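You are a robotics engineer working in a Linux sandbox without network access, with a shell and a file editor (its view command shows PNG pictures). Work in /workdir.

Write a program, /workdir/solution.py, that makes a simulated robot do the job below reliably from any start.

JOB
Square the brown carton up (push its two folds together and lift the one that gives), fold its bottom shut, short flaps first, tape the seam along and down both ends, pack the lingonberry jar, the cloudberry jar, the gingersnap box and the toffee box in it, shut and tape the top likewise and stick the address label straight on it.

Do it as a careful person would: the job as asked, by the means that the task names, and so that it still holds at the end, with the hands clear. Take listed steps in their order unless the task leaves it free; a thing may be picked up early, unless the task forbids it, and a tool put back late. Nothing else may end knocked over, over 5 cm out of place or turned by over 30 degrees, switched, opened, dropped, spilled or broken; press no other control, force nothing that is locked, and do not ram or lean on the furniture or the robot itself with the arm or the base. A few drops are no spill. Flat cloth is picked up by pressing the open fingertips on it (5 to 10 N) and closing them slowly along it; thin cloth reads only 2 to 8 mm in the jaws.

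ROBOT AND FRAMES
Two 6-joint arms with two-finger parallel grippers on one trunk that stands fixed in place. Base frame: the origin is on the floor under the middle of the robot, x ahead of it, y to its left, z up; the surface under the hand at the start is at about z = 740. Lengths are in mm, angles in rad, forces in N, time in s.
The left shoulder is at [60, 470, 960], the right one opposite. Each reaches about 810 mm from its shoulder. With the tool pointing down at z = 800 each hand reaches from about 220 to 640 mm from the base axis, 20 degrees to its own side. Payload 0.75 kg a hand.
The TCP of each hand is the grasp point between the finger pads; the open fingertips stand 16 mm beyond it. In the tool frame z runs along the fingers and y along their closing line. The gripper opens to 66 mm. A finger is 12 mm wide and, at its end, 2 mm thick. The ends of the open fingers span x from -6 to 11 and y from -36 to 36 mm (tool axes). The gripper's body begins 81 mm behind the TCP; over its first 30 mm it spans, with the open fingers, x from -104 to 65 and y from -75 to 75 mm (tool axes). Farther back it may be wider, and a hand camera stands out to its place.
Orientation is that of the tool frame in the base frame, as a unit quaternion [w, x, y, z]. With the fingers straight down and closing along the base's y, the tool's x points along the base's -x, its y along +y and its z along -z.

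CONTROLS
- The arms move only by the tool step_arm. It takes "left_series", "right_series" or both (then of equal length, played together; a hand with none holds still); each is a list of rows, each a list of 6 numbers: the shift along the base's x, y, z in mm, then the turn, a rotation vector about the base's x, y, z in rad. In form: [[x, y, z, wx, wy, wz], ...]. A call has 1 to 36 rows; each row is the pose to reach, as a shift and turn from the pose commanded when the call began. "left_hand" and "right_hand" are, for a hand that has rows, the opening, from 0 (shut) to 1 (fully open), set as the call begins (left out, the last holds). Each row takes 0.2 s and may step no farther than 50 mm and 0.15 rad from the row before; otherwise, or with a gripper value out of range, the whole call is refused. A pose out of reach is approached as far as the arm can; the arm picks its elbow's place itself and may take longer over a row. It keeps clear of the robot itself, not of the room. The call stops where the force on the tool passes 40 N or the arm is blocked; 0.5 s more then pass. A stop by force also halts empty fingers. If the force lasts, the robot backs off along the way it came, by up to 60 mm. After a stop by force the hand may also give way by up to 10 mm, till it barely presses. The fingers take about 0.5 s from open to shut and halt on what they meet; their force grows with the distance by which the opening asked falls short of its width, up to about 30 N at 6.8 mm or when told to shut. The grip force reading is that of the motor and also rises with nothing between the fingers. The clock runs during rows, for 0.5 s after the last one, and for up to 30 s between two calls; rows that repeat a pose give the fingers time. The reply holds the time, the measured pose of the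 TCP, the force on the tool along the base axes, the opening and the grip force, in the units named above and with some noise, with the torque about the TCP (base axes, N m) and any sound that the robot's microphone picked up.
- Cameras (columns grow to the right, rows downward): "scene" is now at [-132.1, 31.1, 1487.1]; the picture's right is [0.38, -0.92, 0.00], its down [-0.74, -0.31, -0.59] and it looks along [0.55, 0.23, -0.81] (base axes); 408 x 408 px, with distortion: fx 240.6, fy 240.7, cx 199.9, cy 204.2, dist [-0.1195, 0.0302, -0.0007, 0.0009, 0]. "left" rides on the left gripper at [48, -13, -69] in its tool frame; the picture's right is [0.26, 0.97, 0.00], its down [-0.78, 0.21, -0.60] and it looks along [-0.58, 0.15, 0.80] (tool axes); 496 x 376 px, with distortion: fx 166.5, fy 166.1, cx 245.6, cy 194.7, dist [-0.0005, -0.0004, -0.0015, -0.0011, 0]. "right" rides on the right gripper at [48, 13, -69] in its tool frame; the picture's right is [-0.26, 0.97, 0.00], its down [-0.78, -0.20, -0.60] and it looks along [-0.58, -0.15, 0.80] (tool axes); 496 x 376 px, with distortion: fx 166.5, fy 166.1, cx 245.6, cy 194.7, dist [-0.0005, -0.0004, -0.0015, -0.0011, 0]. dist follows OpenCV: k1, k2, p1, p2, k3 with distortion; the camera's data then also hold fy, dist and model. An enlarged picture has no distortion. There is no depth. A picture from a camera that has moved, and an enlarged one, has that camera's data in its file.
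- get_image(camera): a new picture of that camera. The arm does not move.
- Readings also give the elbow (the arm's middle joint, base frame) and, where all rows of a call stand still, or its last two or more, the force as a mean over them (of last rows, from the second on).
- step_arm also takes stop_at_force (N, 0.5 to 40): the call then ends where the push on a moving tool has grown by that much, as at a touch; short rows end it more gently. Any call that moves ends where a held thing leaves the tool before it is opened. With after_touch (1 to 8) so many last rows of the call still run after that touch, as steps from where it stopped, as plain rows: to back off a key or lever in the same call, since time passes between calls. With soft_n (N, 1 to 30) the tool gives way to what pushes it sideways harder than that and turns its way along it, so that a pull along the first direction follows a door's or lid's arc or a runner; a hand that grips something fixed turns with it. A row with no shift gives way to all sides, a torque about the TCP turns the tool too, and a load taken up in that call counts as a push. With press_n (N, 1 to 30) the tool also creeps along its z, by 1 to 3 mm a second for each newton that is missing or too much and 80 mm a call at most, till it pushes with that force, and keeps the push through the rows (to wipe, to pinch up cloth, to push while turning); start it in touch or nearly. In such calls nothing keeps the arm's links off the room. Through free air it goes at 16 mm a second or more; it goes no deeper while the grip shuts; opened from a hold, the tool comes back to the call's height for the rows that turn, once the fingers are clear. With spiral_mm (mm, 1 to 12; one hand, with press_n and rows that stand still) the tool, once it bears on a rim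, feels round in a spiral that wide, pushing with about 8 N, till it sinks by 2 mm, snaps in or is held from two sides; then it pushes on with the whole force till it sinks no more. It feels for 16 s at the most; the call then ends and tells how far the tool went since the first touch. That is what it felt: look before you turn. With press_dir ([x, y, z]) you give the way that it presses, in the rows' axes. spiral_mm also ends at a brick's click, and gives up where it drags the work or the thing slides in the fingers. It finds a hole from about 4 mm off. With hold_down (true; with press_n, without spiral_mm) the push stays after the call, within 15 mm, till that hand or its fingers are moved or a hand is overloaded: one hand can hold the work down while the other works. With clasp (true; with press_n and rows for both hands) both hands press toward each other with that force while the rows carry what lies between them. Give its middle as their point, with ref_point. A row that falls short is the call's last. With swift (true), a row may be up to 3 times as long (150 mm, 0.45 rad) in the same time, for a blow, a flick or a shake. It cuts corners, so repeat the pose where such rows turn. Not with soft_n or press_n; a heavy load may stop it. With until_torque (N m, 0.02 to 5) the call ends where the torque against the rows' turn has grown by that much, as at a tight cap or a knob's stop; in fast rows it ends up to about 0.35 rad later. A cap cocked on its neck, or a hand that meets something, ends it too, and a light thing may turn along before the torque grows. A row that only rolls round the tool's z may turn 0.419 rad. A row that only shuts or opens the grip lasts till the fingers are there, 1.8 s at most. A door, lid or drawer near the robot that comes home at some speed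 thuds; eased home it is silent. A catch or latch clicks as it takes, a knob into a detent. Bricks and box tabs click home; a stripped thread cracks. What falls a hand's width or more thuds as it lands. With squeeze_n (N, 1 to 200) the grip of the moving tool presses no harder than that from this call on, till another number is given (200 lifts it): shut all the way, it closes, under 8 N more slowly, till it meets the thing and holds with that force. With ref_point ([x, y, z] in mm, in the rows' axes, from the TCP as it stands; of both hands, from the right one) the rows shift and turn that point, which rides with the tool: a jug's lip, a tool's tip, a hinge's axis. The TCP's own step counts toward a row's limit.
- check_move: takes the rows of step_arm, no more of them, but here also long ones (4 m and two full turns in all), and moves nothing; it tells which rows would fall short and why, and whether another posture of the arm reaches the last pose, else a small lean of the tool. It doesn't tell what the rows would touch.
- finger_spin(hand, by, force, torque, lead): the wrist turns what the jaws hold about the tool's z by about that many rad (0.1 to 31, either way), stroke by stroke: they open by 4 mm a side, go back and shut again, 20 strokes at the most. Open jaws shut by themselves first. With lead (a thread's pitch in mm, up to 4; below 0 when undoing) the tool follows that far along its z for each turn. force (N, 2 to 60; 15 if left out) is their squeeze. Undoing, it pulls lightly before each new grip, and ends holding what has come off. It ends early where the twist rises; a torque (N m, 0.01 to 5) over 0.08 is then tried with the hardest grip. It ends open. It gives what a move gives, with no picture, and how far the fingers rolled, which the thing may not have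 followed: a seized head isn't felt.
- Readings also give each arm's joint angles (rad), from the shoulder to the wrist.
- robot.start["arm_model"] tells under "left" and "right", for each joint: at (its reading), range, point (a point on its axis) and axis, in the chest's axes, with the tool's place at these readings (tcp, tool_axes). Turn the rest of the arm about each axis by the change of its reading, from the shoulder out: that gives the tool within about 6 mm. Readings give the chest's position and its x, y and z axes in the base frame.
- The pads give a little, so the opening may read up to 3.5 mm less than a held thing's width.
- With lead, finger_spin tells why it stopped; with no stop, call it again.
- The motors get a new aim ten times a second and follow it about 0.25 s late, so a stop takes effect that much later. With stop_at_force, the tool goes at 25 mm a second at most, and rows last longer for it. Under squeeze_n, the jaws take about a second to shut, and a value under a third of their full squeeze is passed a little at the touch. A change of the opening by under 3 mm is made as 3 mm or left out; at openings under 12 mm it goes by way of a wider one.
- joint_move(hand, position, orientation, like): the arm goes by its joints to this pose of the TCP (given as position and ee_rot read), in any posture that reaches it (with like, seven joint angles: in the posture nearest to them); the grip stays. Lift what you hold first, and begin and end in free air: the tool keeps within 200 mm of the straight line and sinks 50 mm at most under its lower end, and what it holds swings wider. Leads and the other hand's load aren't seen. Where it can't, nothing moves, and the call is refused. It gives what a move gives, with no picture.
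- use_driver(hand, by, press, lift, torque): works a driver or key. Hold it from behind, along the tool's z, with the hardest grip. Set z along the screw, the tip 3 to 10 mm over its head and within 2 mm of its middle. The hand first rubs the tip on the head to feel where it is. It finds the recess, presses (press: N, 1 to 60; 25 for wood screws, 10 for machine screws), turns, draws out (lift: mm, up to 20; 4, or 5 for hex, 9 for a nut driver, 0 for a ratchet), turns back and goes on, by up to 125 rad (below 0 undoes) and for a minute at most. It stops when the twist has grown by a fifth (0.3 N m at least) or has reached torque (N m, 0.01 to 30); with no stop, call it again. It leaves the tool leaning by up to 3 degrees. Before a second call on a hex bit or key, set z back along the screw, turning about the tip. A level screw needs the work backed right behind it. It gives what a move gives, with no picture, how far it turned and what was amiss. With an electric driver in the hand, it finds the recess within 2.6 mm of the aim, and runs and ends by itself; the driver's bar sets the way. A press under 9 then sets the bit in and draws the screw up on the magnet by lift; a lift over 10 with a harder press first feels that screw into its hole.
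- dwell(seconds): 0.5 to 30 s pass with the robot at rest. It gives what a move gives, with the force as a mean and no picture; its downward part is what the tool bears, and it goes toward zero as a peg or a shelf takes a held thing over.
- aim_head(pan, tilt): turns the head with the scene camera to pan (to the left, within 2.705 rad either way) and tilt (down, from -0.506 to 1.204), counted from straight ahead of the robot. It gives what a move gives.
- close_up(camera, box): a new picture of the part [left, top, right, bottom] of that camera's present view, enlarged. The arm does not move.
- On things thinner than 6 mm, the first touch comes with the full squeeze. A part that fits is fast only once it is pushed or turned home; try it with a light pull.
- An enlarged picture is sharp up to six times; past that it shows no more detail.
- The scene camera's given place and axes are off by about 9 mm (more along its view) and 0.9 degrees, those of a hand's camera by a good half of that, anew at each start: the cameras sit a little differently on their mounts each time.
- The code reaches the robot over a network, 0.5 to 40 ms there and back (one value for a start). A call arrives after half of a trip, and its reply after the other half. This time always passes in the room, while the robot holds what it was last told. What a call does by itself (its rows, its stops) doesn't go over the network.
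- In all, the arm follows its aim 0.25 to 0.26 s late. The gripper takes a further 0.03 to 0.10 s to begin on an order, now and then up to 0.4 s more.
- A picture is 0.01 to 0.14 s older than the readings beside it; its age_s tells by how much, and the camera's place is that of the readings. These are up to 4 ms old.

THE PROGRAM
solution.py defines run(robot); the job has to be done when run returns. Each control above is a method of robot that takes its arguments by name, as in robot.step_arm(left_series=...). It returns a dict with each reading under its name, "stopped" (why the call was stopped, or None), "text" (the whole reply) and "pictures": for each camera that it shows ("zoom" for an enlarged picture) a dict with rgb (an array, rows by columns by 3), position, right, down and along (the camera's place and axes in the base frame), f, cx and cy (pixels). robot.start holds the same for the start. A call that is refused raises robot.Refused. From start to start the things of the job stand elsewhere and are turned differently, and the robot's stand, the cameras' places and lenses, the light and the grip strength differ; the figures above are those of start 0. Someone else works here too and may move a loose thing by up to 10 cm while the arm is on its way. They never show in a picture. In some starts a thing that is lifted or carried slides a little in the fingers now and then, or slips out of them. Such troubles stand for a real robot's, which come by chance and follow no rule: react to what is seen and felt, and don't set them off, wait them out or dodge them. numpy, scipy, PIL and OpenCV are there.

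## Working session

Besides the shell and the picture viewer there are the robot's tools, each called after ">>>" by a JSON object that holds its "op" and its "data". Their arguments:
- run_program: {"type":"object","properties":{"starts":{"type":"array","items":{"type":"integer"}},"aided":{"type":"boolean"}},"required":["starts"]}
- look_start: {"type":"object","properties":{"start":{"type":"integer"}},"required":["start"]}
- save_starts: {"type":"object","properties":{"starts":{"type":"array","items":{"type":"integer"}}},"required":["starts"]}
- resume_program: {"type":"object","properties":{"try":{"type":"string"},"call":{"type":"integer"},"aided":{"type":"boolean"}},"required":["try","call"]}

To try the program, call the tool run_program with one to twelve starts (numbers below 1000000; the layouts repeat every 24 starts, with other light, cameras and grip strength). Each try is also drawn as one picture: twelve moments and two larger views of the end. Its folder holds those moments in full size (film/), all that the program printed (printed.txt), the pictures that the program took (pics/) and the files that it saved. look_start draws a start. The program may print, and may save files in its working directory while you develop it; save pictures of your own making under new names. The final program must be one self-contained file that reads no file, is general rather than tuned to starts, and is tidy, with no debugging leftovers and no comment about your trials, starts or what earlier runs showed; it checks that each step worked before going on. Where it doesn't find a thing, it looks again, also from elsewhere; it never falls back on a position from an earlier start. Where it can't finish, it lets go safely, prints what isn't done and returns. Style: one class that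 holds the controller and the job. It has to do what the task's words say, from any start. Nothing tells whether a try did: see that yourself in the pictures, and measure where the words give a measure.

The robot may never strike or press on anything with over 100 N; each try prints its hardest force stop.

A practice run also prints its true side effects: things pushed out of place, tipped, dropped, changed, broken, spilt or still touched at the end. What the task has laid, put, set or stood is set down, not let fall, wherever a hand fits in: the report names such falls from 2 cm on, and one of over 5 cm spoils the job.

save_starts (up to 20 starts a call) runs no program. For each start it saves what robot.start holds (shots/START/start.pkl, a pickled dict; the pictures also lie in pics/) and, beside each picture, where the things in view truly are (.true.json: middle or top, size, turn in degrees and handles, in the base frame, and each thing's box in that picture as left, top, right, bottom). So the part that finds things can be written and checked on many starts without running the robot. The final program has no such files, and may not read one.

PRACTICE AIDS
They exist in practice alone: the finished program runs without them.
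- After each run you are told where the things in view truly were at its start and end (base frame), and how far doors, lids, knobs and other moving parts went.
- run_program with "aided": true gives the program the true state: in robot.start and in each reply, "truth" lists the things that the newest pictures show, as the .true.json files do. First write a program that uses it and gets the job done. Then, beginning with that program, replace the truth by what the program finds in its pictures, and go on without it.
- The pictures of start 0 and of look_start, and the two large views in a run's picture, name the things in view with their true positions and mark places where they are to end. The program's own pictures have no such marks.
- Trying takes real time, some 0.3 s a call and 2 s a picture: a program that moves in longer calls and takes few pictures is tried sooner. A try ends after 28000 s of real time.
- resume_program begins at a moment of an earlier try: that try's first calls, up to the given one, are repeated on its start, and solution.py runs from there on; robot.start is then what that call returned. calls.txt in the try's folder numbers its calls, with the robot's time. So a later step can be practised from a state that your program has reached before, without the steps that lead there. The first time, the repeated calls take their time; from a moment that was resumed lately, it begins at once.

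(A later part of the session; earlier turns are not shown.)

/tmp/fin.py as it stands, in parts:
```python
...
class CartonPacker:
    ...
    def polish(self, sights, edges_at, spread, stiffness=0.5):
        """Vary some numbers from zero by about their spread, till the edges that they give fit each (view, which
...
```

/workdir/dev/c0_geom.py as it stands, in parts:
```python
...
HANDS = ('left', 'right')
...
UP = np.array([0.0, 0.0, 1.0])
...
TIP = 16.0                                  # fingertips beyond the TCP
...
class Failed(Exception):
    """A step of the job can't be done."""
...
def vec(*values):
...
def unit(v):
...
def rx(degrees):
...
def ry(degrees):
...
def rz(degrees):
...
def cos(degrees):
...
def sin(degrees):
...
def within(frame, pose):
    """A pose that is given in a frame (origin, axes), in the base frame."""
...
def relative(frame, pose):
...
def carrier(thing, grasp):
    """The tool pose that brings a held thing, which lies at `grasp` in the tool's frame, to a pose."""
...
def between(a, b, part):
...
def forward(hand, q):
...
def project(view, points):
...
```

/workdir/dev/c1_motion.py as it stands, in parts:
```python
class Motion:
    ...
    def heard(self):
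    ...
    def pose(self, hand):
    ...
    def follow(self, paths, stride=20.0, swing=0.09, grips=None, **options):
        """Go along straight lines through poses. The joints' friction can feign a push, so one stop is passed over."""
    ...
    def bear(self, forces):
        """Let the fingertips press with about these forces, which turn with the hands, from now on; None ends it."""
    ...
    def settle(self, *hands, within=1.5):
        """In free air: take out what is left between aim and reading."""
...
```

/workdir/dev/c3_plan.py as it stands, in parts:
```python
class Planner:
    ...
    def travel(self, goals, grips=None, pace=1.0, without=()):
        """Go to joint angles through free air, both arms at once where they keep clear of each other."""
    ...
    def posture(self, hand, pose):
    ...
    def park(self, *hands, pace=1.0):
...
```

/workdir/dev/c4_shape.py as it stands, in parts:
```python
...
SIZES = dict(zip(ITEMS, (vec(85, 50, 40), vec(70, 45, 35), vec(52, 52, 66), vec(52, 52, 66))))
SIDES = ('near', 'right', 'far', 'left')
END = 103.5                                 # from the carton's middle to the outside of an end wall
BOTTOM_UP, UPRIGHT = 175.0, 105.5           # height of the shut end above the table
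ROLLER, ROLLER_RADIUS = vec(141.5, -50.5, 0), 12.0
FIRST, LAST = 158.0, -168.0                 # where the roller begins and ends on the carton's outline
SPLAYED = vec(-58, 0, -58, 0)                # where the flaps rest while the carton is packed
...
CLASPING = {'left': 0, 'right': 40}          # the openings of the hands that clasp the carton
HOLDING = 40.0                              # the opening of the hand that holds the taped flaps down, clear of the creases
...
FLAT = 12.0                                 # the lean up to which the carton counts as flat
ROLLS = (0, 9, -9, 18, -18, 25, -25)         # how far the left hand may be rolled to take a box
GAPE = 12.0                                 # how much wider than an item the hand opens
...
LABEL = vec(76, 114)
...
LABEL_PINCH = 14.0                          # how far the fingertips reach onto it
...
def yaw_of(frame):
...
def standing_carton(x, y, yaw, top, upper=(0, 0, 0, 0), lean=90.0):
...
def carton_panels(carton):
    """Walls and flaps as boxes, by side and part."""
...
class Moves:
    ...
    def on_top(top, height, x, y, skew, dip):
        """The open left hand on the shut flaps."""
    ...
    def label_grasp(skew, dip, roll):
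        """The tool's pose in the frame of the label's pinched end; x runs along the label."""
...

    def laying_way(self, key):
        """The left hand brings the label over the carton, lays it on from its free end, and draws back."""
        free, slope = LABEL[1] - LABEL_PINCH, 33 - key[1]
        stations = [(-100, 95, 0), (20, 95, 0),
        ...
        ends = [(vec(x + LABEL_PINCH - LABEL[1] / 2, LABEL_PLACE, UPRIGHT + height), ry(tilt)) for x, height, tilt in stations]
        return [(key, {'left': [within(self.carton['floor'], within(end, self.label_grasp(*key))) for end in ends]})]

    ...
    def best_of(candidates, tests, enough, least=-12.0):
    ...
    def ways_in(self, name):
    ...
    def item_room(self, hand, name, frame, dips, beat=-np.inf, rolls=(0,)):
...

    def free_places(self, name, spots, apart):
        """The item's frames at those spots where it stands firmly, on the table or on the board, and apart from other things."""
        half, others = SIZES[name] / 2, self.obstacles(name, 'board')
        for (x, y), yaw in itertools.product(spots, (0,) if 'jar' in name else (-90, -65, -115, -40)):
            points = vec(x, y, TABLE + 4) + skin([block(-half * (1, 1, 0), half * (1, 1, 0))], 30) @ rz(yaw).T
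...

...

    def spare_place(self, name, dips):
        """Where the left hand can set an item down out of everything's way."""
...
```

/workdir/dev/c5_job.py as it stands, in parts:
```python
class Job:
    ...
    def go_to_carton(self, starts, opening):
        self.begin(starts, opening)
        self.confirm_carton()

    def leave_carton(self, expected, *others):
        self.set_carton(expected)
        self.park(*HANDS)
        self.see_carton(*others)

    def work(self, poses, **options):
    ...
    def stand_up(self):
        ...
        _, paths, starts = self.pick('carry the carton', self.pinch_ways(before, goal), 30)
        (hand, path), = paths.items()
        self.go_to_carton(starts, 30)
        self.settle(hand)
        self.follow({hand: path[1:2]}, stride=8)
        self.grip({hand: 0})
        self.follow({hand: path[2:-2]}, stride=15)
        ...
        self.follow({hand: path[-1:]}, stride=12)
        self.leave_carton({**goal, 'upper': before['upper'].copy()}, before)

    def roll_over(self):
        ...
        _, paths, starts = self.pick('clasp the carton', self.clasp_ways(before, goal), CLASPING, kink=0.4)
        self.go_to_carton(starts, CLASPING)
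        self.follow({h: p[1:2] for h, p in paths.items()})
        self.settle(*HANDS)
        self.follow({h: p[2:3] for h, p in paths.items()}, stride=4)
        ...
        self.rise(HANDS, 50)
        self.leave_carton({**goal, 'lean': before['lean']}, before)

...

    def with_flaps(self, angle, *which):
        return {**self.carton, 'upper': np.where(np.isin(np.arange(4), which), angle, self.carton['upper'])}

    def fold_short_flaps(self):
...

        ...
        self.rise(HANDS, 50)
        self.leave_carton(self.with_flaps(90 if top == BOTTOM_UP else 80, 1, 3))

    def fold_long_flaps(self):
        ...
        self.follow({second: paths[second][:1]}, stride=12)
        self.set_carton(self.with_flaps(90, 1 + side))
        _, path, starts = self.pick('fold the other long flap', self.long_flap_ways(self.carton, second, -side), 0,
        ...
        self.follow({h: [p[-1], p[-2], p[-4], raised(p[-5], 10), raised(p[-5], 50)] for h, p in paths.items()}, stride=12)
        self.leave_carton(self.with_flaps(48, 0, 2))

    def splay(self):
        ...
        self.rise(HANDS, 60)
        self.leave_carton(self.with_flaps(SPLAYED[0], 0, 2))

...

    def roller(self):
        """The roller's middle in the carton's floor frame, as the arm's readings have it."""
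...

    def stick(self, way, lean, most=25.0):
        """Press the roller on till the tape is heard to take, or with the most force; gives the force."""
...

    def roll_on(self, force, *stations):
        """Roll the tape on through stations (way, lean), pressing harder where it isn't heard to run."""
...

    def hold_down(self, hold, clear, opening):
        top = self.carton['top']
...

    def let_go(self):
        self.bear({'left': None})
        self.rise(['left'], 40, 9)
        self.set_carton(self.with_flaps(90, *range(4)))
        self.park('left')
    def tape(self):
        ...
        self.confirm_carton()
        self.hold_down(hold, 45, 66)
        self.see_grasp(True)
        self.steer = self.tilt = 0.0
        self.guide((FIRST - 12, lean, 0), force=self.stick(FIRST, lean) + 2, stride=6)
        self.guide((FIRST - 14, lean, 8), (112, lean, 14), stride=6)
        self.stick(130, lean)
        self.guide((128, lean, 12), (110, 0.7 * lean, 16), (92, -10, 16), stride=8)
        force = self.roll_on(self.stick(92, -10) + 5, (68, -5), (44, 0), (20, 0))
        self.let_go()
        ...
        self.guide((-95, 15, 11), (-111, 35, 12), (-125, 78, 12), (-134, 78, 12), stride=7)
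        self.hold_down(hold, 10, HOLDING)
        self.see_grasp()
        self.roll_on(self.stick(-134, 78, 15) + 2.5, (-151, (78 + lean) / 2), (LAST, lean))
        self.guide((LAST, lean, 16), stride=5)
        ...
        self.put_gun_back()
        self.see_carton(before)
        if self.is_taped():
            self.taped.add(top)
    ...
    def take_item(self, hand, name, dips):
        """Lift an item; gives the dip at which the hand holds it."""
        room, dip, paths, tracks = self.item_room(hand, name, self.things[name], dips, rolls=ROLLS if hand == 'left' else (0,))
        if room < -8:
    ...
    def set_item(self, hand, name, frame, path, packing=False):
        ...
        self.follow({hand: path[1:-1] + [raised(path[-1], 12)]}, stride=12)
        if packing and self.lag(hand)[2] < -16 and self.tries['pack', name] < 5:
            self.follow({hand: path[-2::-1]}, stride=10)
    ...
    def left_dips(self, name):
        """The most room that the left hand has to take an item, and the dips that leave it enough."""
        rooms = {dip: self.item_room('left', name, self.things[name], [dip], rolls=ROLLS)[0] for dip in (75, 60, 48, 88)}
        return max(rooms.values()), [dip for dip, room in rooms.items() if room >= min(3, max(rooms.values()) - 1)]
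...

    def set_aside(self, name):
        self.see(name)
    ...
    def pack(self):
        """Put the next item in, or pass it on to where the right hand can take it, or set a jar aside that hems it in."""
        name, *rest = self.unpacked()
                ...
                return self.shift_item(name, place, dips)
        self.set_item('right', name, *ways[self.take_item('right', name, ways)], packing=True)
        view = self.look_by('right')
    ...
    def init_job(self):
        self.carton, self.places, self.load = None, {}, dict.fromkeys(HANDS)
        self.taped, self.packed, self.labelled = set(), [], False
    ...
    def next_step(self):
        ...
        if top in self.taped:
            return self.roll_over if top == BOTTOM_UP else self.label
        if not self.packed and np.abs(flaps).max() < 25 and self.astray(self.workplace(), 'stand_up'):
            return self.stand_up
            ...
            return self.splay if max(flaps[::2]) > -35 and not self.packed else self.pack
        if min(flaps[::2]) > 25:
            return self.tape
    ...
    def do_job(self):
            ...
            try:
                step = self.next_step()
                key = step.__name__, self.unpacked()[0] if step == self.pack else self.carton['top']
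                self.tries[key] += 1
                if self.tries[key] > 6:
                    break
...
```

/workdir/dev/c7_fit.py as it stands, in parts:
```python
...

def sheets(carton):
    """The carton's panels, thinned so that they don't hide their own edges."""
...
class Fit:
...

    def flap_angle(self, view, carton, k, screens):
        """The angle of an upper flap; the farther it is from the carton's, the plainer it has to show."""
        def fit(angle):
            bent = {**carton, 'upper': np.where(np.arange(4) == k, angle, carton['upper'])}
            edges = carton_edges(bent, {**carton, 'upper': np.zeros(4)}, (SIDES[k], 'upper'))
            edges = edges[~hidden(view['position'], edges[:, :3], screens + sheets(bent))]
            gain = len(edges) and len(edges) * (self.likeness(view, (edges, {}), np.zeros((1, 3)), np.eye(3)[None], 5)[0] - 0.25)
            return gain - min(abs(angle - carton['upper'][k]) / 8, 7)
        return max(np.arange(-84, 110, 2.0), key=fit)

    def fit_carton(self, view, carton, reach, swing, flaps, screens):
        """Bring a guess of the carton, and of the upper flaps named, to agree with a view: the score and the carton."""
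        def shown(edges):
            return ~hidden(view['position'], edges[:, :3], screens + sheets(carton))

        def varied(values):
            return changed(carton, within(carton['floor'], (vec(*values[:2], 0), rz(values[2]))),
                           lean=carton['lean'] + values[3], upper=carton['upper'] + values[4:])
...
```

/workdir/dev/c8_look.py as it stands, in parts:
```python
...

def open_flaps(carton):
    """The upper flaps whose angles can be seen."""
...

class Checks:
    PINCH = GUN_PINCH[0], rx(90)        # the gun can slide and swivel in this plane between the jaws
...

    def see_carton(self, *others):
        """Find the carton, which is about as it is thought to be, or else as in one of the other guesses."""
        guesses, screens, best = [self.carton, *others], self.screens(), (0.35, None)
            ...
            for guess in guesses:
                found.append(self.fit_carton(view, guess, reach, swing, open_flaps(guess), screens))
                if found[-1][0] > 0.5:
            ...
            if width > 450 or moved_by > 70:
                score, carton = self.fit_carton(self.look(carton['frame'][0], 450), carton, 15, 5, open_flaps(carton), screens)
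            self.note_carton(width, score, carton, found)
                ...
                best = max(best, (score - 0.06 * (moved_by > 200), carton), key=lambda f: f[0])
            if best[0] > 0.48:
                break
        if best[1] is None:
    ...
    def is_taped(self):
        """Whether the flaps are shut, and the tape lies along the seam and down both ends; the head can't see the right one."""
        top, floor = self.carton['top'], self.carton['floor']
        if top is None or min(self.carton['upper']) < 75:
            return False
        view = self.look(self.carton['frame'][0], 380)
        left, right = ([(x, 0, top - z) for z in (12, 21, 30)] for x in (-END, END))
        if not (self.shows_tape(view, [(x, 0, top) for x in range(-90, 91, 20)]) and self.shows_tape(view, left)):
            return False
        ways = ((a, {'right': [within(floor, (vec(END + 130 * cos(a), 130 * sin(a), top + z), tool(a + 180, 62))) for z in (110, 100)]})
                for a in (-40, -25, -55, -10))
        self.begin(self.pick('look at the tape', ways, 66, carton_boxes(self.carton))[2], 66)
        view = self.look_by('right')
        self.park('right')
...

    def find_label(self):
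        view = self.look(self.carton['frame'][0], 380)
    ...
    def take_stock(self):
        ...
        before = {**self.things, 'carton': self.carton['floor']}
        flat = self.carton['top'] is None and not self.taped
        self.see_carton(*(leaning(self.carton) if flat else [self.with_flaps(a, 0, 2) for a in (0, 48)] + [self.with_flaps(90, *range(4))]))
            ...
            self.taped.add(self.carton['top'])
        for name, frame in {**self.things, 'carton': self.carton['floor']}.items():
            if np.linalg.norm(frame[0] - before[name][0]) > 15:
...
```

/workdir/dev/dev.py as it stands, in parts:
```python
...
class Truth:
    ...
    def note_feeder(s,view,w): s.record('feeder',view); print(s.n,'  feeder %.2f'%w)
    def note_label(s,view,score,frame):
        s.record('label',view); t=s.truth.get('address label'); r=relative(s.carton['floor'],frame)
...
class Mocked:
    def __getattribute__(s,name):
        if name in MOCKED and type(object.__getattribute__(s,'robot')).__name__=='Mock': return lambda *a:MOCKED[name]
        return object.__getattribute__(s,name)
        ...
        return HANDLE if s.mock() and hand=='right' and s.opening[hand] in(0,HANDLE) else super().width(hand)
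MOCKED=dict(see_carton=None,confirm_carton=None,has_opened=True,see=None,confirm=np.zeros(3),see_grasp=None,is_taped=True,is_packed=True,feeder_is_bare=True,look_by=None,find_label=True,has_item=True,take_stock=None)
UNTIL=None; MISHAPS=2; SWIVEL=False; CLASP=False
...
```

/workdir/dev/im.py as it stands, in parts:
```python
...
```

View /workdir/pics/m.png

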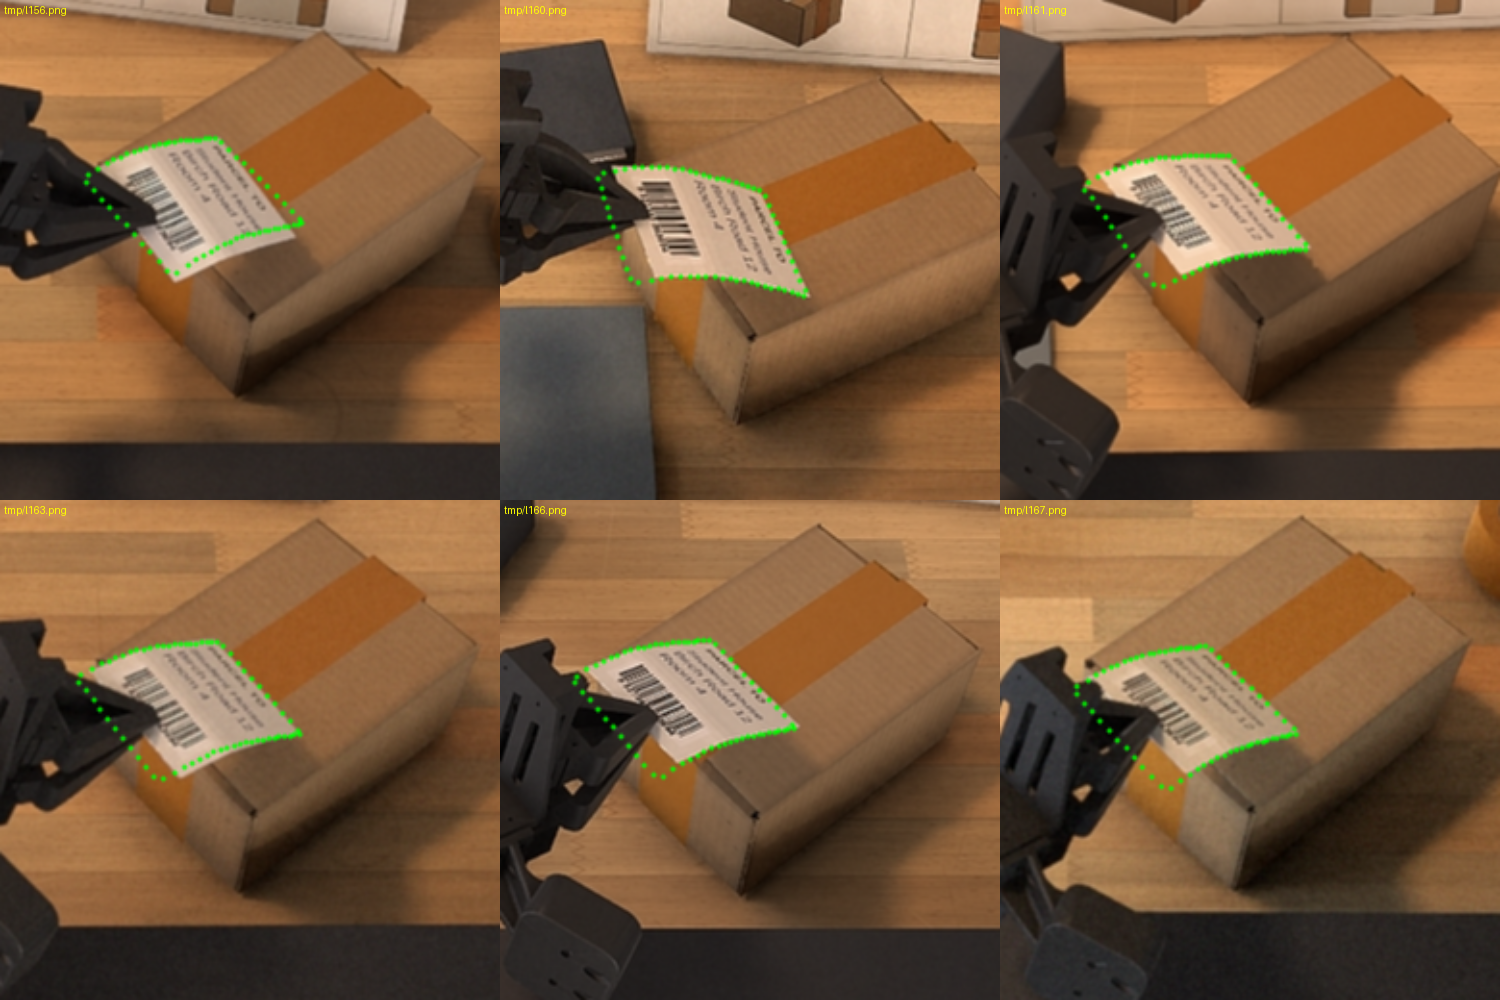

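```bash
cd /workdir/dev; cat > z7.py <<'EOF'
from z2 import *
def hanging_label(slope,sag):
    steps=[10*ry(slope+sag*(1-rest**2))[:,0] for rest in np.arange(0.95,0,-0.1)]
    spine=np.cumsum([(-LABEL_PINCH,0,0),(LABEL_PINCH,0,0),*steps],axis=0)
    side=vec(0,LABEL[0]/2,0)
    return polyline(*(spine+side),*(spine-side)[::-1],spine[0]+side,step=7.3)
ims=[]
for d in sorted(glob.glob('../runs/117_*')):
    fs=glob.glob(d+'/d*_feeder.pkl')
    if not fs: continue
    n=int(os.path.basename(fs[-1])[1:4]); b=load(d+'/d%03d_confirm.pkl'%(n+1)); v=b.prepared(b.d['view'])
    p,R=forward('left',b.q['left']); pinch=p+R@vec(4,0,TIP); end=(pinch,b.carton['floor'][1])
    print(d[-3:],(b.carton['floor'][1].T@R).round(2).T.tolist(),[l[:60] for l in open(d+'/log.txt') if '  label' in l][-1].strip())
    sc,fr=b.align([(v,(hanging_label(18,26),{}))],end,7,20); x=np.zeros(7); best=[]
    print('   align %.2f'%sc,round(yaw_of(relative(end,fr)),1),relative(end,fr)[0].round())
    at=lambda x:moved(within(fr,(x[:3],rz(x[3])@rx(x[4]))),hanging_label(18+x[5],26+x[6]))
    for size in (1,.6):
        sc,dx=b.polish([(v,slice(None))],lambda w:at(x+w),size*vec(3,3,1.5,3,4,4,5),0.3); x=x+dx
        r=relative(end,within(fr,(x[:3],rz(x[3])))); print('   %.2f'%sc,round(yaw_of(r),1),r[0].round(),x[4:])
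    im=v['rgb'][...,::-1].copy()
    for u,w in project(v,at(x)[:,:3]): cv2.circle(im,(int(round(u)),int(round(w))),1,(0,255,0),-1)
    u,w=project(v,pinch)[0].astype(int); im=cv2.getRectSubPix(im,(260,260),(int(u)+50,int(w)+20)); cv2.imwrite('/tmp/l%s.png'%d[-3:],cv2.resize(im,(400,400))); ims.append('/tmp/l%s.png'%d[-3:])
os.system('python3 im.py 3 400 '+' '.join(ims))
EOF
python3 z7.py
```

```text
156 [[0.5, 0.87, 0.01], [0.28, -0.18, 0.94], [0.82, -0.47, -0.33]] 721   label 0.98 [ -3. -22. 106.] -4 (array([  1., -17., 105
   align 0.36 8.5 [-10.  -7.   0.]
   0.71 -1.4 [-3. -2.  2.] [ 7.9 -1.6 -3.9]
   0.86 -2.9 [-2. -2.  2.] [10.2 -0.9 -4. ]
160 [[-0.25, -0.97, -0.0], [-0.33, 0.09, -0.94], [0.91, -0.23, -0.34]] 616   label 0.99 [ -6. -37. 106.] -11 (array([ -5., -36., 10
   align 0.70 -11.6 [ 2. -5.  0.]
   0.86 -11.2 [ 1. -5. -0.] [ 1.9  2.  -4.2]
   0.86 -11.2 [ 1. -5. -0.] [ 1.9  2.7 -5.3]
161 [[0.01, 1.0, -0.01], [0.35, 0.0, 0.94], [0.94, -0.01, -0.35]] 615   label 0.99 [ -5. -34. 106.] -1 (array([ -5., -35., 105
   align 0.77 -1.3 [ 3. -4.  0.]
   0.83 -0.9 [ 2. -3. -0.] [ 0.9  3.  -5.5]
   0.84 -0.8 [ 2. -3. -0.] [ 1.   4.  -6.9]
163 [[0.26, 0.97, 0.01], [0.32, -0.09, 0.94], [0.91, -0.24, -0.34]] 699   label 0.98 [ -5. -28. 106.] -3 (array([ -3., -26., 105
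   align 0.41 -3.4 [6. 2. 0.]
   0.81 -2.4 [ 1.  0. -0.] [ 6.  -0.  -3.8]
   0.84 -2.2 [ 1.  0. -0.] [ 6.4  0.5 -4.7]
166 [[-0.0, 1.0, 0.0], [0.34, -0.0, 0.94], [0.94, 0.0, -0.34]] 674   label 1.00 [ -6. -22. 106.] -1 (array([ -7., -24., 105
   align 0.71 0.3 [6. 4. 0.]
   0.84 -0.3 [ 3.  6. -0.] [-0.1  2.1 -6. ]
   0.85 -0.2 [ 3.  6. -0.] [-0.1  2.9 -7.3]
167 [[-0.01, 1.0, -0.0], [0.34, 0.0, 0.94], [0.94, 0.0, -0.34]] 594   label 0.98 [ -1. -26. 106.] 0 (array([ -1., -25., 105.
   align 0.75 -0.2 [ 4. -2.  0.]
   0.80 -0.4 [ 2. -1. -0.] [ 0.6  2.2 -4.7]
   0.81 -0.3 [ 2. -1. -0.] [ 0.6  3.1 -6.1]
```

```bash
cd /workdir/dev; cat e.sh; cat go.sh; ./e.sh <<'EOF'
# --- flaps
between('c7_fit.py','    def flap_angle(','    def fit_carton(','''    def flap_angle(self, view, carton, k, screens):
        """The angle of an upper flap. The farther it is from the carton's, the plainer it has to show,
        and what shows in line with its crease counts half."""
        def fit(angle):
            bent = {**carton, 'upper': np.where(np.arange(4) == k, angle, carton['upper'])}
            edges = carton_edges(bent, {**carton, 'upper': np.zeros(4)}, (SIDES[k], 'upper'))
            edges = edges[~hidden(eye, edges[:, :3], screens + sheets(bent))]
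            edges = np.r_[edges, edges[np.abs((edges[:, :3] - eye) @ across) > 8]]
            slides = np.outer((-3, 0, 3), carton_panels(bent)[SIDES[k], 'upper'][1][:, 2])
            gain = len(edges) and len(edges) / 2 * (self.likeness(view, (edges, {}), slides, np.eye(3)[None], 5).max() - 0.25)
            return gain - min(abs(angle - carton['upper'][k]) / 8, 7)

        eye, (middle, axes, half) = view['position'], carton_panels(carton)[SIDES[k], 'wall']
        across = unit(np.cross(axes[:, 0], middle + half[2] * UP - eye))
        return max(np.arange(-84, 110, 2.0), key=fit)

''')
sub('c7_fit.py','''def sheets(carton):''','''def hanging_label(slope, sag):
    """Points on the edges of the label that hangs from its pinched end."""
    steps = [10 * ry(slope + sag * (1 - rest**2))[:, 0] for rest in np.arange(0.95, 0, -0.1)]
    spine, side = np.cumsum([(-LABEL_PINCH, 0, 0), (LABEL_PINCH, 0, 0), *steps], axis=0), vec(0, LABEL[0] / 2, 0)
    return polyline(*(spine + side), *(spine - side)[::-1], spine[0] + side, step=7.3)


def sheets(carton):''')
between('c8_look.py','def open_flaps(','class Checks','''def open_flaps(carton, flaps):
    """Of these upper flaps, the ones whose angles can be seen."""
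    if carton['top'] is None or min(carton['upper']) > 75:
        return ()
    return [k for k in flaps if k in LONG or carton['upper'][0] <= 30]


''')
sub('c4_shape.py',"SIDES = ('near', 'right', 'far', 'left')\n","SIDES = ('near', 'right', 'far', 'left')\nLONG, SHORT = (0, 2), (1, 3)                # the flaps by their sides\n")
sub('c8_look.py','''    def see_carton(self, *others):
        """Find the carton, which is about as it is thought to be, or else as in one of the other guesses."""''','''    def see_carton(self, *others, flaps=()):
        """Find the carton, which is about as it is thought to be but for the flaps named, or else as in one of the other guesses."""''')
sub('c8_look.py','open_flaps(guess), screens','open_flaps(guess, flaps), screens')
sub('c8_look.py','open_flaps(carton), screens','open_flaps(carton, flaps), screens')
sub('c8_look.py','''            if best[0] > 0.48:
''','''            if best[0] > (0.45 if moved_by < 15 else 0.48):
''')
sub('c8_look.py','''        if top is None or min(self.carton['upper']) < 75:
            return False
        view = self.look(self.carton['frame'][0], 380)
        left, right = ([(x, 0, top - z) for z in (12, 21, 30)] for x in (-END, END))
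        if not (self.shows_tape(view, [(x, 0, top) for x in range(-90, 91, 20)]) and self.shows_tape(view, left)):
            return False
''','''        view = self.look(self.carton['frame'][0], 380)
        if not self.shows_tape(view, [(x, 0, top) for x in range(-90, 91, 20)]):
            return False
        self.set_carton(self.with_flaps(90, LONG + SHORT))
        left, right = ([(x, 0, top - z) for z in (12, 21, 30)] for x in (-END, END))
        if not self.shows_tape(view, left):
            return False
''')
sub('c8_look.py','''"""Whether the flaps are shut, and the tape lies along''','''"""Whether the tape lies along''')
between('c8_look.py','''        flat = self.carton['top'] is None and not self.taped''','''        for name, frame in {**self.things''','''        top, others, flaps = self.carton['top'], self.aimed_at, ()
        if top is None and not self.taped:
            others = others + leaning(self.carton)
        elif top is not None and top not in self.taped:
            others, flaps = others + [self.with_flaps(0, LONG), self.with_flaps(48, LONG), self.with_flaps(90, LONG + SHORT)], LONG + SHORT
        self.see_carton(*others, flaps=flaps)
        for name in ('gun', 'label', *self.unpacked()):
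            with contextlib.suppress(Failed):
                self.see(name)
        if self.tries['tape', top] and top not in self.taped and self.carton['top'] == top and self.is_taped():
            self.taped.add(top)
''')
sub('c8_look.py','''    def find_label(self):''','''    def see_label_slip(self, key):
        """How far the label's pinched end has shifted and turned in the left hand's fingers."""
        def edges(values):
            return moved(within(frame, (values[:3], rz(values[3]) @ rx(values[4]))), hanging_label(20 + values[5], 21 + values[6]))

        end = carrier(self.pose('left'), relative(self.label_grasp(*key), (np.zeros(3), np.eye(3))))
        view, values = self.look(end[0] + 40 * end[1][:, 0], 400), np.zeros(7)
        (_, frame), roll = max(((self.align([(view, (moved((np.zeros(3), rx(a)), hanging_label(20, 21)), {}))], end, 7, 22), a)
                                for a in (0, -6, 6, 12)), key=lambda found: found[0][0])
        values[4] = roll
        for size in (1.0, 0.6):
            score, more = self.polish([(view, slice(None))], lambda v: edges(values + v), size * vec(3, 3, 1.5, 3, 4, 4, 5), 0.3)
            values = values + more
        slip = relative(end, within(frame, (values[:3], rz(values[3]))))
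        self.note_slip(view, score, slip, values)
        return (slip[0][1], yaw_of(slip)) if score > 0.6 else (0.0, 0.0)

    def find_label(self):''')
sub('c4_shape.py','''    def laying_way(self, key):
        """The left hand brings the label over the carton, lays it on from its free end, and draws back."""
        free, slope = LABEL[1] - LABEL_PINCH, 33 - key[1]''','''    def laying_way(self, key, shift=0.0, twist=0.0):
        """The left hand brings the label over the carton, lays it on from its free end, and draws back."""
        free, slope = LABEL[1] - LABEL_PINCH, 33 - key[1]
        grasp = relative((vec(0, shift, 0), rz(twist)), self.label_grasp(*key))''')
sub('c4_shape.py',"within(end, self.label_grasp(*key))) for end in ends]})]","within(end, grasp)) for end in ends]})]")
sub('c5_job.py','''        try:
            self.confirm_carton()
        except Failed:
            self.see_carton()
        self.lay_label(self.laying_way(key)[0][1]['left'])
''','''        slip = self.see_label_slip(key)
        try:
            self.confirm_carton()
        except Failed:
            self.see_carton()
        self.lay_label(self.laying_way(key, *slip)[0][1]['left'])
''')
# --- job
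sub('c5_job.py','''    def leave_carton(self, expected, *others):
        self.set_carton(expected)
        self.park(*HANDS)
        self.see_carton(*others)
''','''    def leave_carton(self, expected, *others, flaps=()):
        self.set_carton(expected)
        self.park(*HANDS)
        self.see_carton(*others, flaps=flaps)
''')
sub('c5_job.py','''    def with_flaps(self, angle, *which):
        return {**self.carton, 'upper': np.where(np.isin(np.arange(4), which), angle, self.carton['upper'])}''','''    def with_flaps(self, angle, flaps):
        return {**self.carton, 'upper': np.where(np.isin(np.arange(4), flaps), angle, self.carton['upper'])}''')
sub('c5_job.py',"self.leave_carton(self.with_flaps(90 if top == BOTTOM_UP else 80, 1, 3))","self.leave_carton(self.with_flaps(90 if top == BOTTOM_UP else 80, SHORT), flaps=SHORT)")
sub('c5_job.py',"self.with_flaps(90, 1 + side)","self.with_flaps(90, [1 + side])")
sub('c5_job.py',"self.leave_carton(self.with_flaps(48, 0, 2))","self.leave_carton(self.with_flaps(48, LONG), flaps=LONG)")
sub('c5_job.py',"self.leave_carton(self.with_flaps(SPLAYED[0], 0, 2))","self.leave_carton(self.with_flaps(SPLAYED[0], LONG), flaps=LONG)")
s=open('c5_job.py').read().replace("self.with_flaps(90, *range(4))","self.with_flaps(90, LONG + SHORT)"); open('c5_job.py','w').write(s)
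sub('c5_job.py','''        self.see_carton(before)
        if self.is_taped():''','''        self.see_carton(before, flaps=LONG)
        if self.is_taped():''')
sub('c5_job.py','''        (hand, path), = paths.items()
        self.go_to_carton(starts, 30)
        self.settle(hand)
''','''        (hand, path), = paths.items()
        self.go_to_carton(starts, 30)
        self.aimed_at = [changed(goal, lean=90 if self.taped and before['top'] is None else before['lean'], upper=before['upper'].copy())]
        self.settle(hand)
''')
sub('c5_job.py',"self.leave_carton({**goal, 'upper': before['upper'].copy()}, before)","self.leave_carton(*self.aimed_at, before)")
sub('c5_job.py','''        self.go_to_carton(starts, CLASPING)
''','''        self.go_to_carton(starts, CLASPING)
        self.aimed_at = [changed(goal, lean=before['lean'])]
''')
sub('c5_job.py',"self.leave_carton({**goal, 'lean': before['lean']}, before)","self.leave_carton(*self.aimed_at, before)")
sub('c5_job.py',"self.carton, self.places, self.load = None, {}, dict.fromkeys(HANDS)","self.carton, self.aimed_at, self.places, self.load = None, [], {}, dict.fromkeys(HANDS)")
sub('c5_job.py','''                step = self.next_step()
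''','''                step, self.aimed_at = self.next_step(), []
''')
between('c5_job.py','    def stick(','    def roll_on(','''    def stick(self, way, lean, most):
        """Press the roller on till the tape is heard to take, or with the most force: the force, and whether it was heard."""
        self.guide((way, lean, 8), stride=10, rest=1)
        self.guide((way, lean, 0), stride=3, rest=1)
        most = 5 if 'rip' in self.heard() else most
        for force in np.arange(2.5, most + 0.1, 2.5):
            self.guide((way, lean, 0), force=force, rest=2)
            if 'rip' in self.heard():
                return force, True
        return most, most == 5

''')
sub('c5_job.py','''        self.guide((FIRST - 12, lean, 0), force=self.stick(FIRST, lean) + 2, stride=6)
        self.guide((FIRST - 14, lean, 8), (112, lean, 14), stride=6)
        self.stick(130, lean)
''','''        force, taken = self.stick(FIRST, lean, 15)
        if not taken:
            self.guide((FIRST, lean, 25), stride=8)
            raise Failed('the tape does not take')
        self.guide((FIRST - 12, lean, 0), force=force + 2, stride=6)
        self.guide((FIRST - 14, lean, 8), (112, lean, 14), stride=6)
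        self.stick(130, lean, 12.5)
''')
sub('c5_job.py',"self.stick(92, -10) + 5","self.stick(92, -10, 20)[0] + 5")
sub('c5_job.py',"self.stick(-134, 78, 15) + 2.5","self.stick(-134, 78, 15)[0] + 2.5")
between('c5_job.py','    def hold_down(','    def let_go(','''    def hold_down(self, hold, opening):
        """The left fingers come down to both sides of the gap between the long flaps, and press them shut."""
        (x, y, *axes), top, flaps = hold, self.carton['top'], self.carton['upper'][::2]
        gap, clear = 35 * (sin(flaps[0]) - sin(flaps[1])), max(10, 70 * cos(min(flaps)))
        above, *way = [self.on_top(top, z, x, y + aside, *axes) for z, aside in ((clear + 18, gap), (clear - 2, gap), (clear / 2, gap), (-5, 0))]
        self.travel({'left': self.posture('left', within(self.carton['floor'], above))}, {'left': opening})
        self.work([{'left': pose} for pose in way], stride=9)
        self.bear({'left': -20 * UP})

''')
sub('c5_job.py',"self.hold_down(hold, 45, 66)","self.hold_down(hold, 66)")
sub('c5_job.py',"self.hold_down(hold, 10, HOLDING)","self.hold_down(hold, HOLDING)")
sub('c5_job.py','''    def roller(self):''','''    def tidy_gun(self):
        self.take_gun()
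        self.put_gun_back()

    def roller(self):''')
sub('c5_job.py','''            return self.roll_over if top == BOTTOM_UP else self.label
''','''            off = relative(self.places['gun'], self.things['gun'])
            if top == UPRIGHT and (np.linalg.norm(off[0]) > 38 or abs(yaw_of(off)) > 22) and self.tries['tidy_gun', top] < 2:
                return self.tidy_gun
            return self.roll_over if top == BOTTOM_UP else self.label
''')
sub('c5_job.py','''        if min(flaps[::2]) > 25:''','''        if min(flaps[::2]) > (34 if self.tries['fold_long_flaps', top] < 2 else 25):''')
# --- boxes that are hemmed in
sub('c4_shape.py',"ROLLS = (0, 9, -9, 18, -18, 25, -25)         # how far the left hand may be rolled to take a box",
"DIPS = (75, 60, 48, 88)                     # at which the left hand may take an item\nROLLS = (0, 9, -9, 18, -18, 25, -25)        # how far it may be rolled to reach a box; it can lift one at the first three")
sub('c4_shape.py','''    def free_places(self, name, spots, apart):''','''    def free_places(self, name, spots, apart, yaws=(-90, -65, -115, -40)):''')
sub('c4_shape.py',"(0,) if 'jar' in name else (-90, -65, -115, -40)):","(0,) if 'jar' in name else yaws):")
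sub('c4_shape.py','''    def spare_place(self''','''    def drawn_place(self, name):
        """Where a box can be slid to sideways, so that the left hand needn't be rolled to take it."""
        position, axes = frame = self.things[name]
        spots = [(position + side * shift * axes[:, 1])[:2] for shift in (20, 32, 44, 56) for side in (1, -1)]
        places = (p for p in self.free_places(name, spots, 14, [yaw_of(frame)]) if abs(p[0][2] - position[2]) < 3)
        return self.best_of(places, [lambda f, b: self.item_room('left', name, f, DIPS, b)[0]], 6)

    def spare_place(self''')
sub('c5_job.py',"rolls=ROLLS if hand == 'left' else (0,))","rolls=ROLLS[:3] if hand == 'left' else (0,))")
sub('c5_job.py',"[dip], rolls=ROLLS)[0] for dip in (75, 60, 48, 88)}","[dip], rolls=ROLLS[:3])[0] for dip in DIPS}")
sub('c5_job.py','''    def set_aside(self, name):''','''    def draw_out(self, name, place):
        """Slide a box to a place nearby, between the open fingers."""
        _, _, paths, tracks = self.item_room('left', name, self.things[name], DIPS, rolls=ROLLS)
        self.begin({'left': tracks['left'][0]}, 66)
        position, axes = self.come_down('left', name, paths['left'][1])
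        shift = place[0] - self.things[name][0]
        self.follow({'left': [(position + shift + beyond * unit(shift), axes) for beyond in (6, 0)]}, stride=5)
        self.rise(['left'], 75, 10)
        self.set_thing(name, place)
        self.park('left')

    def set_aside(self, name):''')
between('c5_job.py','''        """Put the next item in, or pass it''','''        self.set_item('right', name, *ways''','''        """Put the next item in, or pass it on to where the right hand can take it, or free it from what hems it in."""
        name, *rest = self.unpacked()
        self.see(name)
        ways, frame = self.ways_in(name), self.things[name]
        right = self.item_room('right', name, frame, ways)[0]
        if right < 3:
            left, dips = self.left_dips(name)
            near = sorted((other for other in rest if np.linalg.norm(self.things[other][0] - frame[0]) < 110), key=lambda other: 'box' in other)
            if 'box' in name and max(left, right) < 1:
                room, place = self.drawn_place(name)
                if min(room, self.item_room('left', name, frame, DIPS, rolls=ROLLS)[0]) > max(left + 2, right + 2, 1 if near else -8):
                    return self.draw_out(name, place)
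            room, place = self.passing_place(name, dips, ways)
            if near and max(right, min(left, room)) < (1 if 'jar' in near[0] else -3):
                return self.set_aside(near[0])
            if min(left, room) > right + 2 and self.tries['pack', name] < 6:
                return self.shift_item(name, place, dips)
''')
sub('c5_job.py',"self.tries['pack', name] < 5:","self.tries['pack', name] < 7:")
sub('c5_job.py',"if self.tries[key] > 6:","if self.tries[key] > (8 if step == self.pack else 6):")
sub('dev.py','''    def note_label(s''','''    def note_slip(s,view,score,slip,values): s.record('slip',view); print(s.n,'  slip %.2f'%score,slip[0].round(),'%.1f'%yaw_of(slip),values[4:].round())
    def note_label(s''')
sub('dev.py',"MOCKED=dict(","MOCKED=dict(see_label_slip=(0,0),")
sub('dev.py',"return lambda *a:MOCKED[name]","return lambda *a,**k:MOCKED[name]")
EOF
sed -n 116,123p c0_geom.py; grep -n "aimed_at\|with_flaps" c*.py | cut -c1-170; cat mall.sh mshow.sh
```

```text
#!/bin/bash
cd /workdir/dev; (echo "from ed import *"; cat) | python3 -
#!/bin/bash
# go.sh 'python settings' [state] [exp.py]
(echo "$1"; cat /workdir/dev/${3:-f1.py}) > /tmp/exp.py; cd /workdir/dev; python3 mk.py /tmp/exp.py $2


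def carrier(thing, grasp):
    """The tool pose that brings a held thing, which lies at `grasp` in the tool's frame, to a pose."""
    axes = thing[1] @ grasp[1].T
    return thing[0] - axes @ grasp[0], axes


c5_job.py:189:        self.aimed_at = [changed(goal, lean=90 if self.taped and before['top'] is None else before['lean'], upper=before['upper'].copy())]
c5_job.py:197:        self.leave_carton(*self.aimed_at, before)
c5_job.py:206:        self.aimed_at = [changed(goal, lean=before['lean'])]
c5_job.py:224:        self.leave_carton(*self.aimed_at, before)
c5_job.py:228:    def with_flaps(self, angle, flaps):
c5_job.py:244:        self.leave_carton(self.with_flaps(90 if top == BOTTOM_UP else 80, SHORT), flaps=SHORT)
c5_job.py:259:        self.set_carton(self.with_flaps(90, [1 + side]))
c5_job.py:268:        self.leave_carton(self.with_flaps(48, LONG), flaps=LONG)
c5_job.py:280:        self.leave_carton(self.with_flaps(SPLAYED[0], LONG), flaps=LONG)
c5_job.py:372:        self.set_carton(self.with_flaps(90, LONG + SHORT))
c5_job.py:377:        before, top, shut = self.carton, self.carton['top'], self.with_flaps(90, LONG + SHORT)
c5_job.py:571:        self.carton, self.aimed_at, self.places, self.load = None, [], {}, dict.fromkeys(HANDS)
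c5_job.py:627:                step, self.aimed_at = self.next_step(), []
c8_look.py:172:        self.set_carton(self.with_flaps(90, LONG + SHORT))
c8_look.py:226:        top, others, flaps = self.carton['top'], self.aimed_at, ()
c8_look.py:230:            others, flaps = others + [self.with_flaps(0, LONG), self.with_flaps(48, LONG), self.with_flaps(90, LONG + SHORT)], LONG + SHORT
#!/bin/bash
# mall.sh layouts...: mock on a snapshot
cp /workdir/solution.py /tmp/snap.py; mkdir -p /tmp/mall; cd /workdir/dev
for i in "$@"; do SOL=/tmp/snap.py OMP_NUM_THREADS=1 nice python3 mock.py $i v > /tmp/mall/$i.txt 2>&1; done
#!/bin/bash
for i in "$@"; do echo "$i: $(grep -v '^== .*cpu [0-9]*$\|^The carton is' /tmp/mall/$i.txt | cut -c1-110 | tr '\n' ';' | tr -s ' ' | cut -c1-${W:-420}) $(grep -c 'stand_up' /tmp/mall/$i.txt)x $(grep '^==' /tmp/mall/$i.txt | tail -1 | cut -d' ' -f5-6)"; done
```

```bash
cd /workdir/dev; ./e.sh <<'EOF'
between('c5_job.py',"        most = 5 if 'rip'",'    def roll_on(','''        taken = 'rip' in self.heard()
        for force in np.arange(2.5, most + 0.1, 2.5):
            self.guide((way, lean, 0), force=force, rest=2)
            if 'rip' in self.heard() or (taken and force >= 5):
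                return force, True
        return most, False

''')
sub('c8_look.py',"carrier(self.pose('left'), relative(self.label_grasp(*key), (np.zeros(3), np.eye(3))))","carrier(self.pose('left'), self.label_grasp(*key))")
EOF
cat > z8.py <<'EOF'
from wt import *
import time
class P(Off):
    def see(s,n): pass
    def note(s,*a): s.log.append(' '.join(str(x) for x in a))
    def draw_out(s,n,p):
        r=s.item_room('left',n,s.things[n],DIPS,rolls=ROLLS); s.note('draw',n[:3],(p[0]-s.things[n][0])[:2].round().astype(int),round(r[0])); s.set_thing(n,p)
    def shift_item(s,n,p,d):
        if p is None: raise Failed('no place')
        r=s.item_room('left',n,s.things[n],d,rolls=ROLLS[:3]); s.note('shift' if p[0][1]<152 else 'aside',n[:3],round(r[0]),'r'*int(abs(r[2]['left'][1][1][2,1])>.1)); s.set_thing(n,p)
    def take_item(s,h,n,w):
        r=s.item_room(h,n,s.things[n],w); s.note('IN',round(r[0])); return r[1]
    def set_item(s,h,n,f,p,packing): s.set_thing(n,(f[0],rz(yaw_of(f))))
    def look_by(s,h): pass
    def park(s,*a): pass
    def is_packed(s,*a): return True
    def see_carton(s): pass
for i in map(int,sys.argv[1:]):
    b=world(i); b.__class__=P; b.init_job(); b.log=[]; t=time.time(); b.taped={BOTTOM_UP}
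    b.set_carton(standing_carton(360,-150,-50,UPRIGHT,SPLAYED))
    try:
        while len(b.packed)<4:
            k='pack',b.unpacked()[0]; b.tries[k]+=1
            if b.tries[k]>8: raise Failed('tries')
            b.pack()
    except Failed as e: b.note('FAILED',e)
    print(i,'%.0fs'%(time.time()-t),'; '.join(b.log),flush=True)
EOF
(OMP_NUM_THREADS=1 python3 z8.py 0 1 2 3 4 5 6 7 8 9 10 11 > /tmp/a.txt 2>&1 & OMP_NUM_THREADS=1 python3 z8.py 12 13 14 15 16 17 18 19 20 21 22 23 > /tmp/b.txt 2>&1; wait); cat /tmp/a.txt /tmp/b.txt | cut -c1-260
```

```text
0 3s aside clo 24 ; draw tof [32 -4] 3; shift tof 8 ; IN 10; shift gin 3 r; IN 8; shift clo 32 ; IN 10; shift lin 21 ; IN 6
1 2s shift gin 5 ; IN 8; shift tof 7 ; IN 10; shift lin 36 ; IN 10; shift clo 24 ; IN 6
2 2s shift tof 9 ; IN 10; shift gin 6 ; IN 8; shift clo 25 ; IN 10; shift lin 36 ; IN 6
3 2s shift tof 6 ; IN 8; shift gin 6 ; IN 14; shift clo 28 ; IN 6; shift lin 36 ; IN 6
4 2s shift tof 9 ; IN 10; shift gin 6 ; IN 8; shift clo 25 ; IN 10; shift lin 35 ; IN 6
5 2s shift tof 9 ; IN 10; shift gin 7 ; IN 8; shift clo 25 ; IN 10; shift lin 36 ; IN 6
6 1s IN 6; shift gin 6 ; IN 15; shift clo 28 ; IN 9; shift lin 36 ; IN 9
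7 1s IN 6; shift gin 6 ; IN 7; shift clo 11 ; IN 10; shift lin 36 ; IN 10
8 2s shift gin 6 ; IN 8; shift tof 6 ; IN 10; shift lin 30 ; IN 10; shift clo 36 ; IN 6
9 3s aside lin 27 ; shift gin 6 r; IN 13; shift tof 6 ; IN 10; shift clo 36 ; IN 9; shift lin 17 ; IN 9
10 1s IN 6; shift gin 6 ; IN 7; shift clo 14 ; IN 10; shift lin 36 ; IN 10
11 4s aside clo 13 ; draw tof [32  1] 3; IN 10; aside lin 23 ; draw gin [32  1] 6; shift gin 8 ; IN 13; shift lin 40 ; IN 9; shift clo 25 ; IN 9
12 2s shift gin 6 ; IN 8; shift tof 10 ; IN 10; shift lin 23 ; IN 10; shift clo 8 ; IN 6
13 5s aside lin 18 ; shift gin 6 ; aside clo 26 ; shift gin 14 ; IN 8; shift tof 8 ; IN 10; shift lin 28 ; IN 10; shift clo 40 ; IN 14
14 2s shift tof 6 ; IN 10; shift gin 7 ; IN 8; shift clo 26 ; IN 10; shift lin 36 ; IN 6
15 2s shift tof 10 ; IN 10; shift gin 7 ; IN 11; shift clo 19 ; IN 12; shift lin 36 ; IN 12
16 5s aside clo 18 ; shift tof 5 r; IN 0; shift gin 3 r; IN 10; shift lin 36 ; IN 10; shift clo 40 ; IN 10
17 3s aside clo 7 ; shift tof 7 r; IN 10; shift gin 4 r; IN 13; shift lin 36 ; IN 16; shift clo 40 ; IN 16
18 2s shift tof 6 ; IN 10; shift gin 6 ; IN 8; shift clo 25 ; IN 10; shift lin 35 ; IN 6
19 2s shift tof 2 r; IN 10; shift gin 1 r; IN 8; shift clo 26 ; IN 10; shift lin 24 ; IN 6
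20 2s shift tof 6 ; IN 8; shift gin 6 ; IN 7; shift clo 15 ; IN 10; shift lin 12 ; IN 7
21 2s shift tof 6 ; IN 10; shift gin 7 ; IN 8; shift clo 7 ; IN 10; shift lin 36 ; IN 6
22 2s shift tof 10 ; IN 10; shift gin 7 ; IN 8; shift clo 36 ; IN 12; shift lin 36 ; IN 12
23 2s shift tof 6 ; IN 10; shift gin 6 ; IN 8; shift clo 25 ; IN 10; shift lin 36 ; IN 6
```

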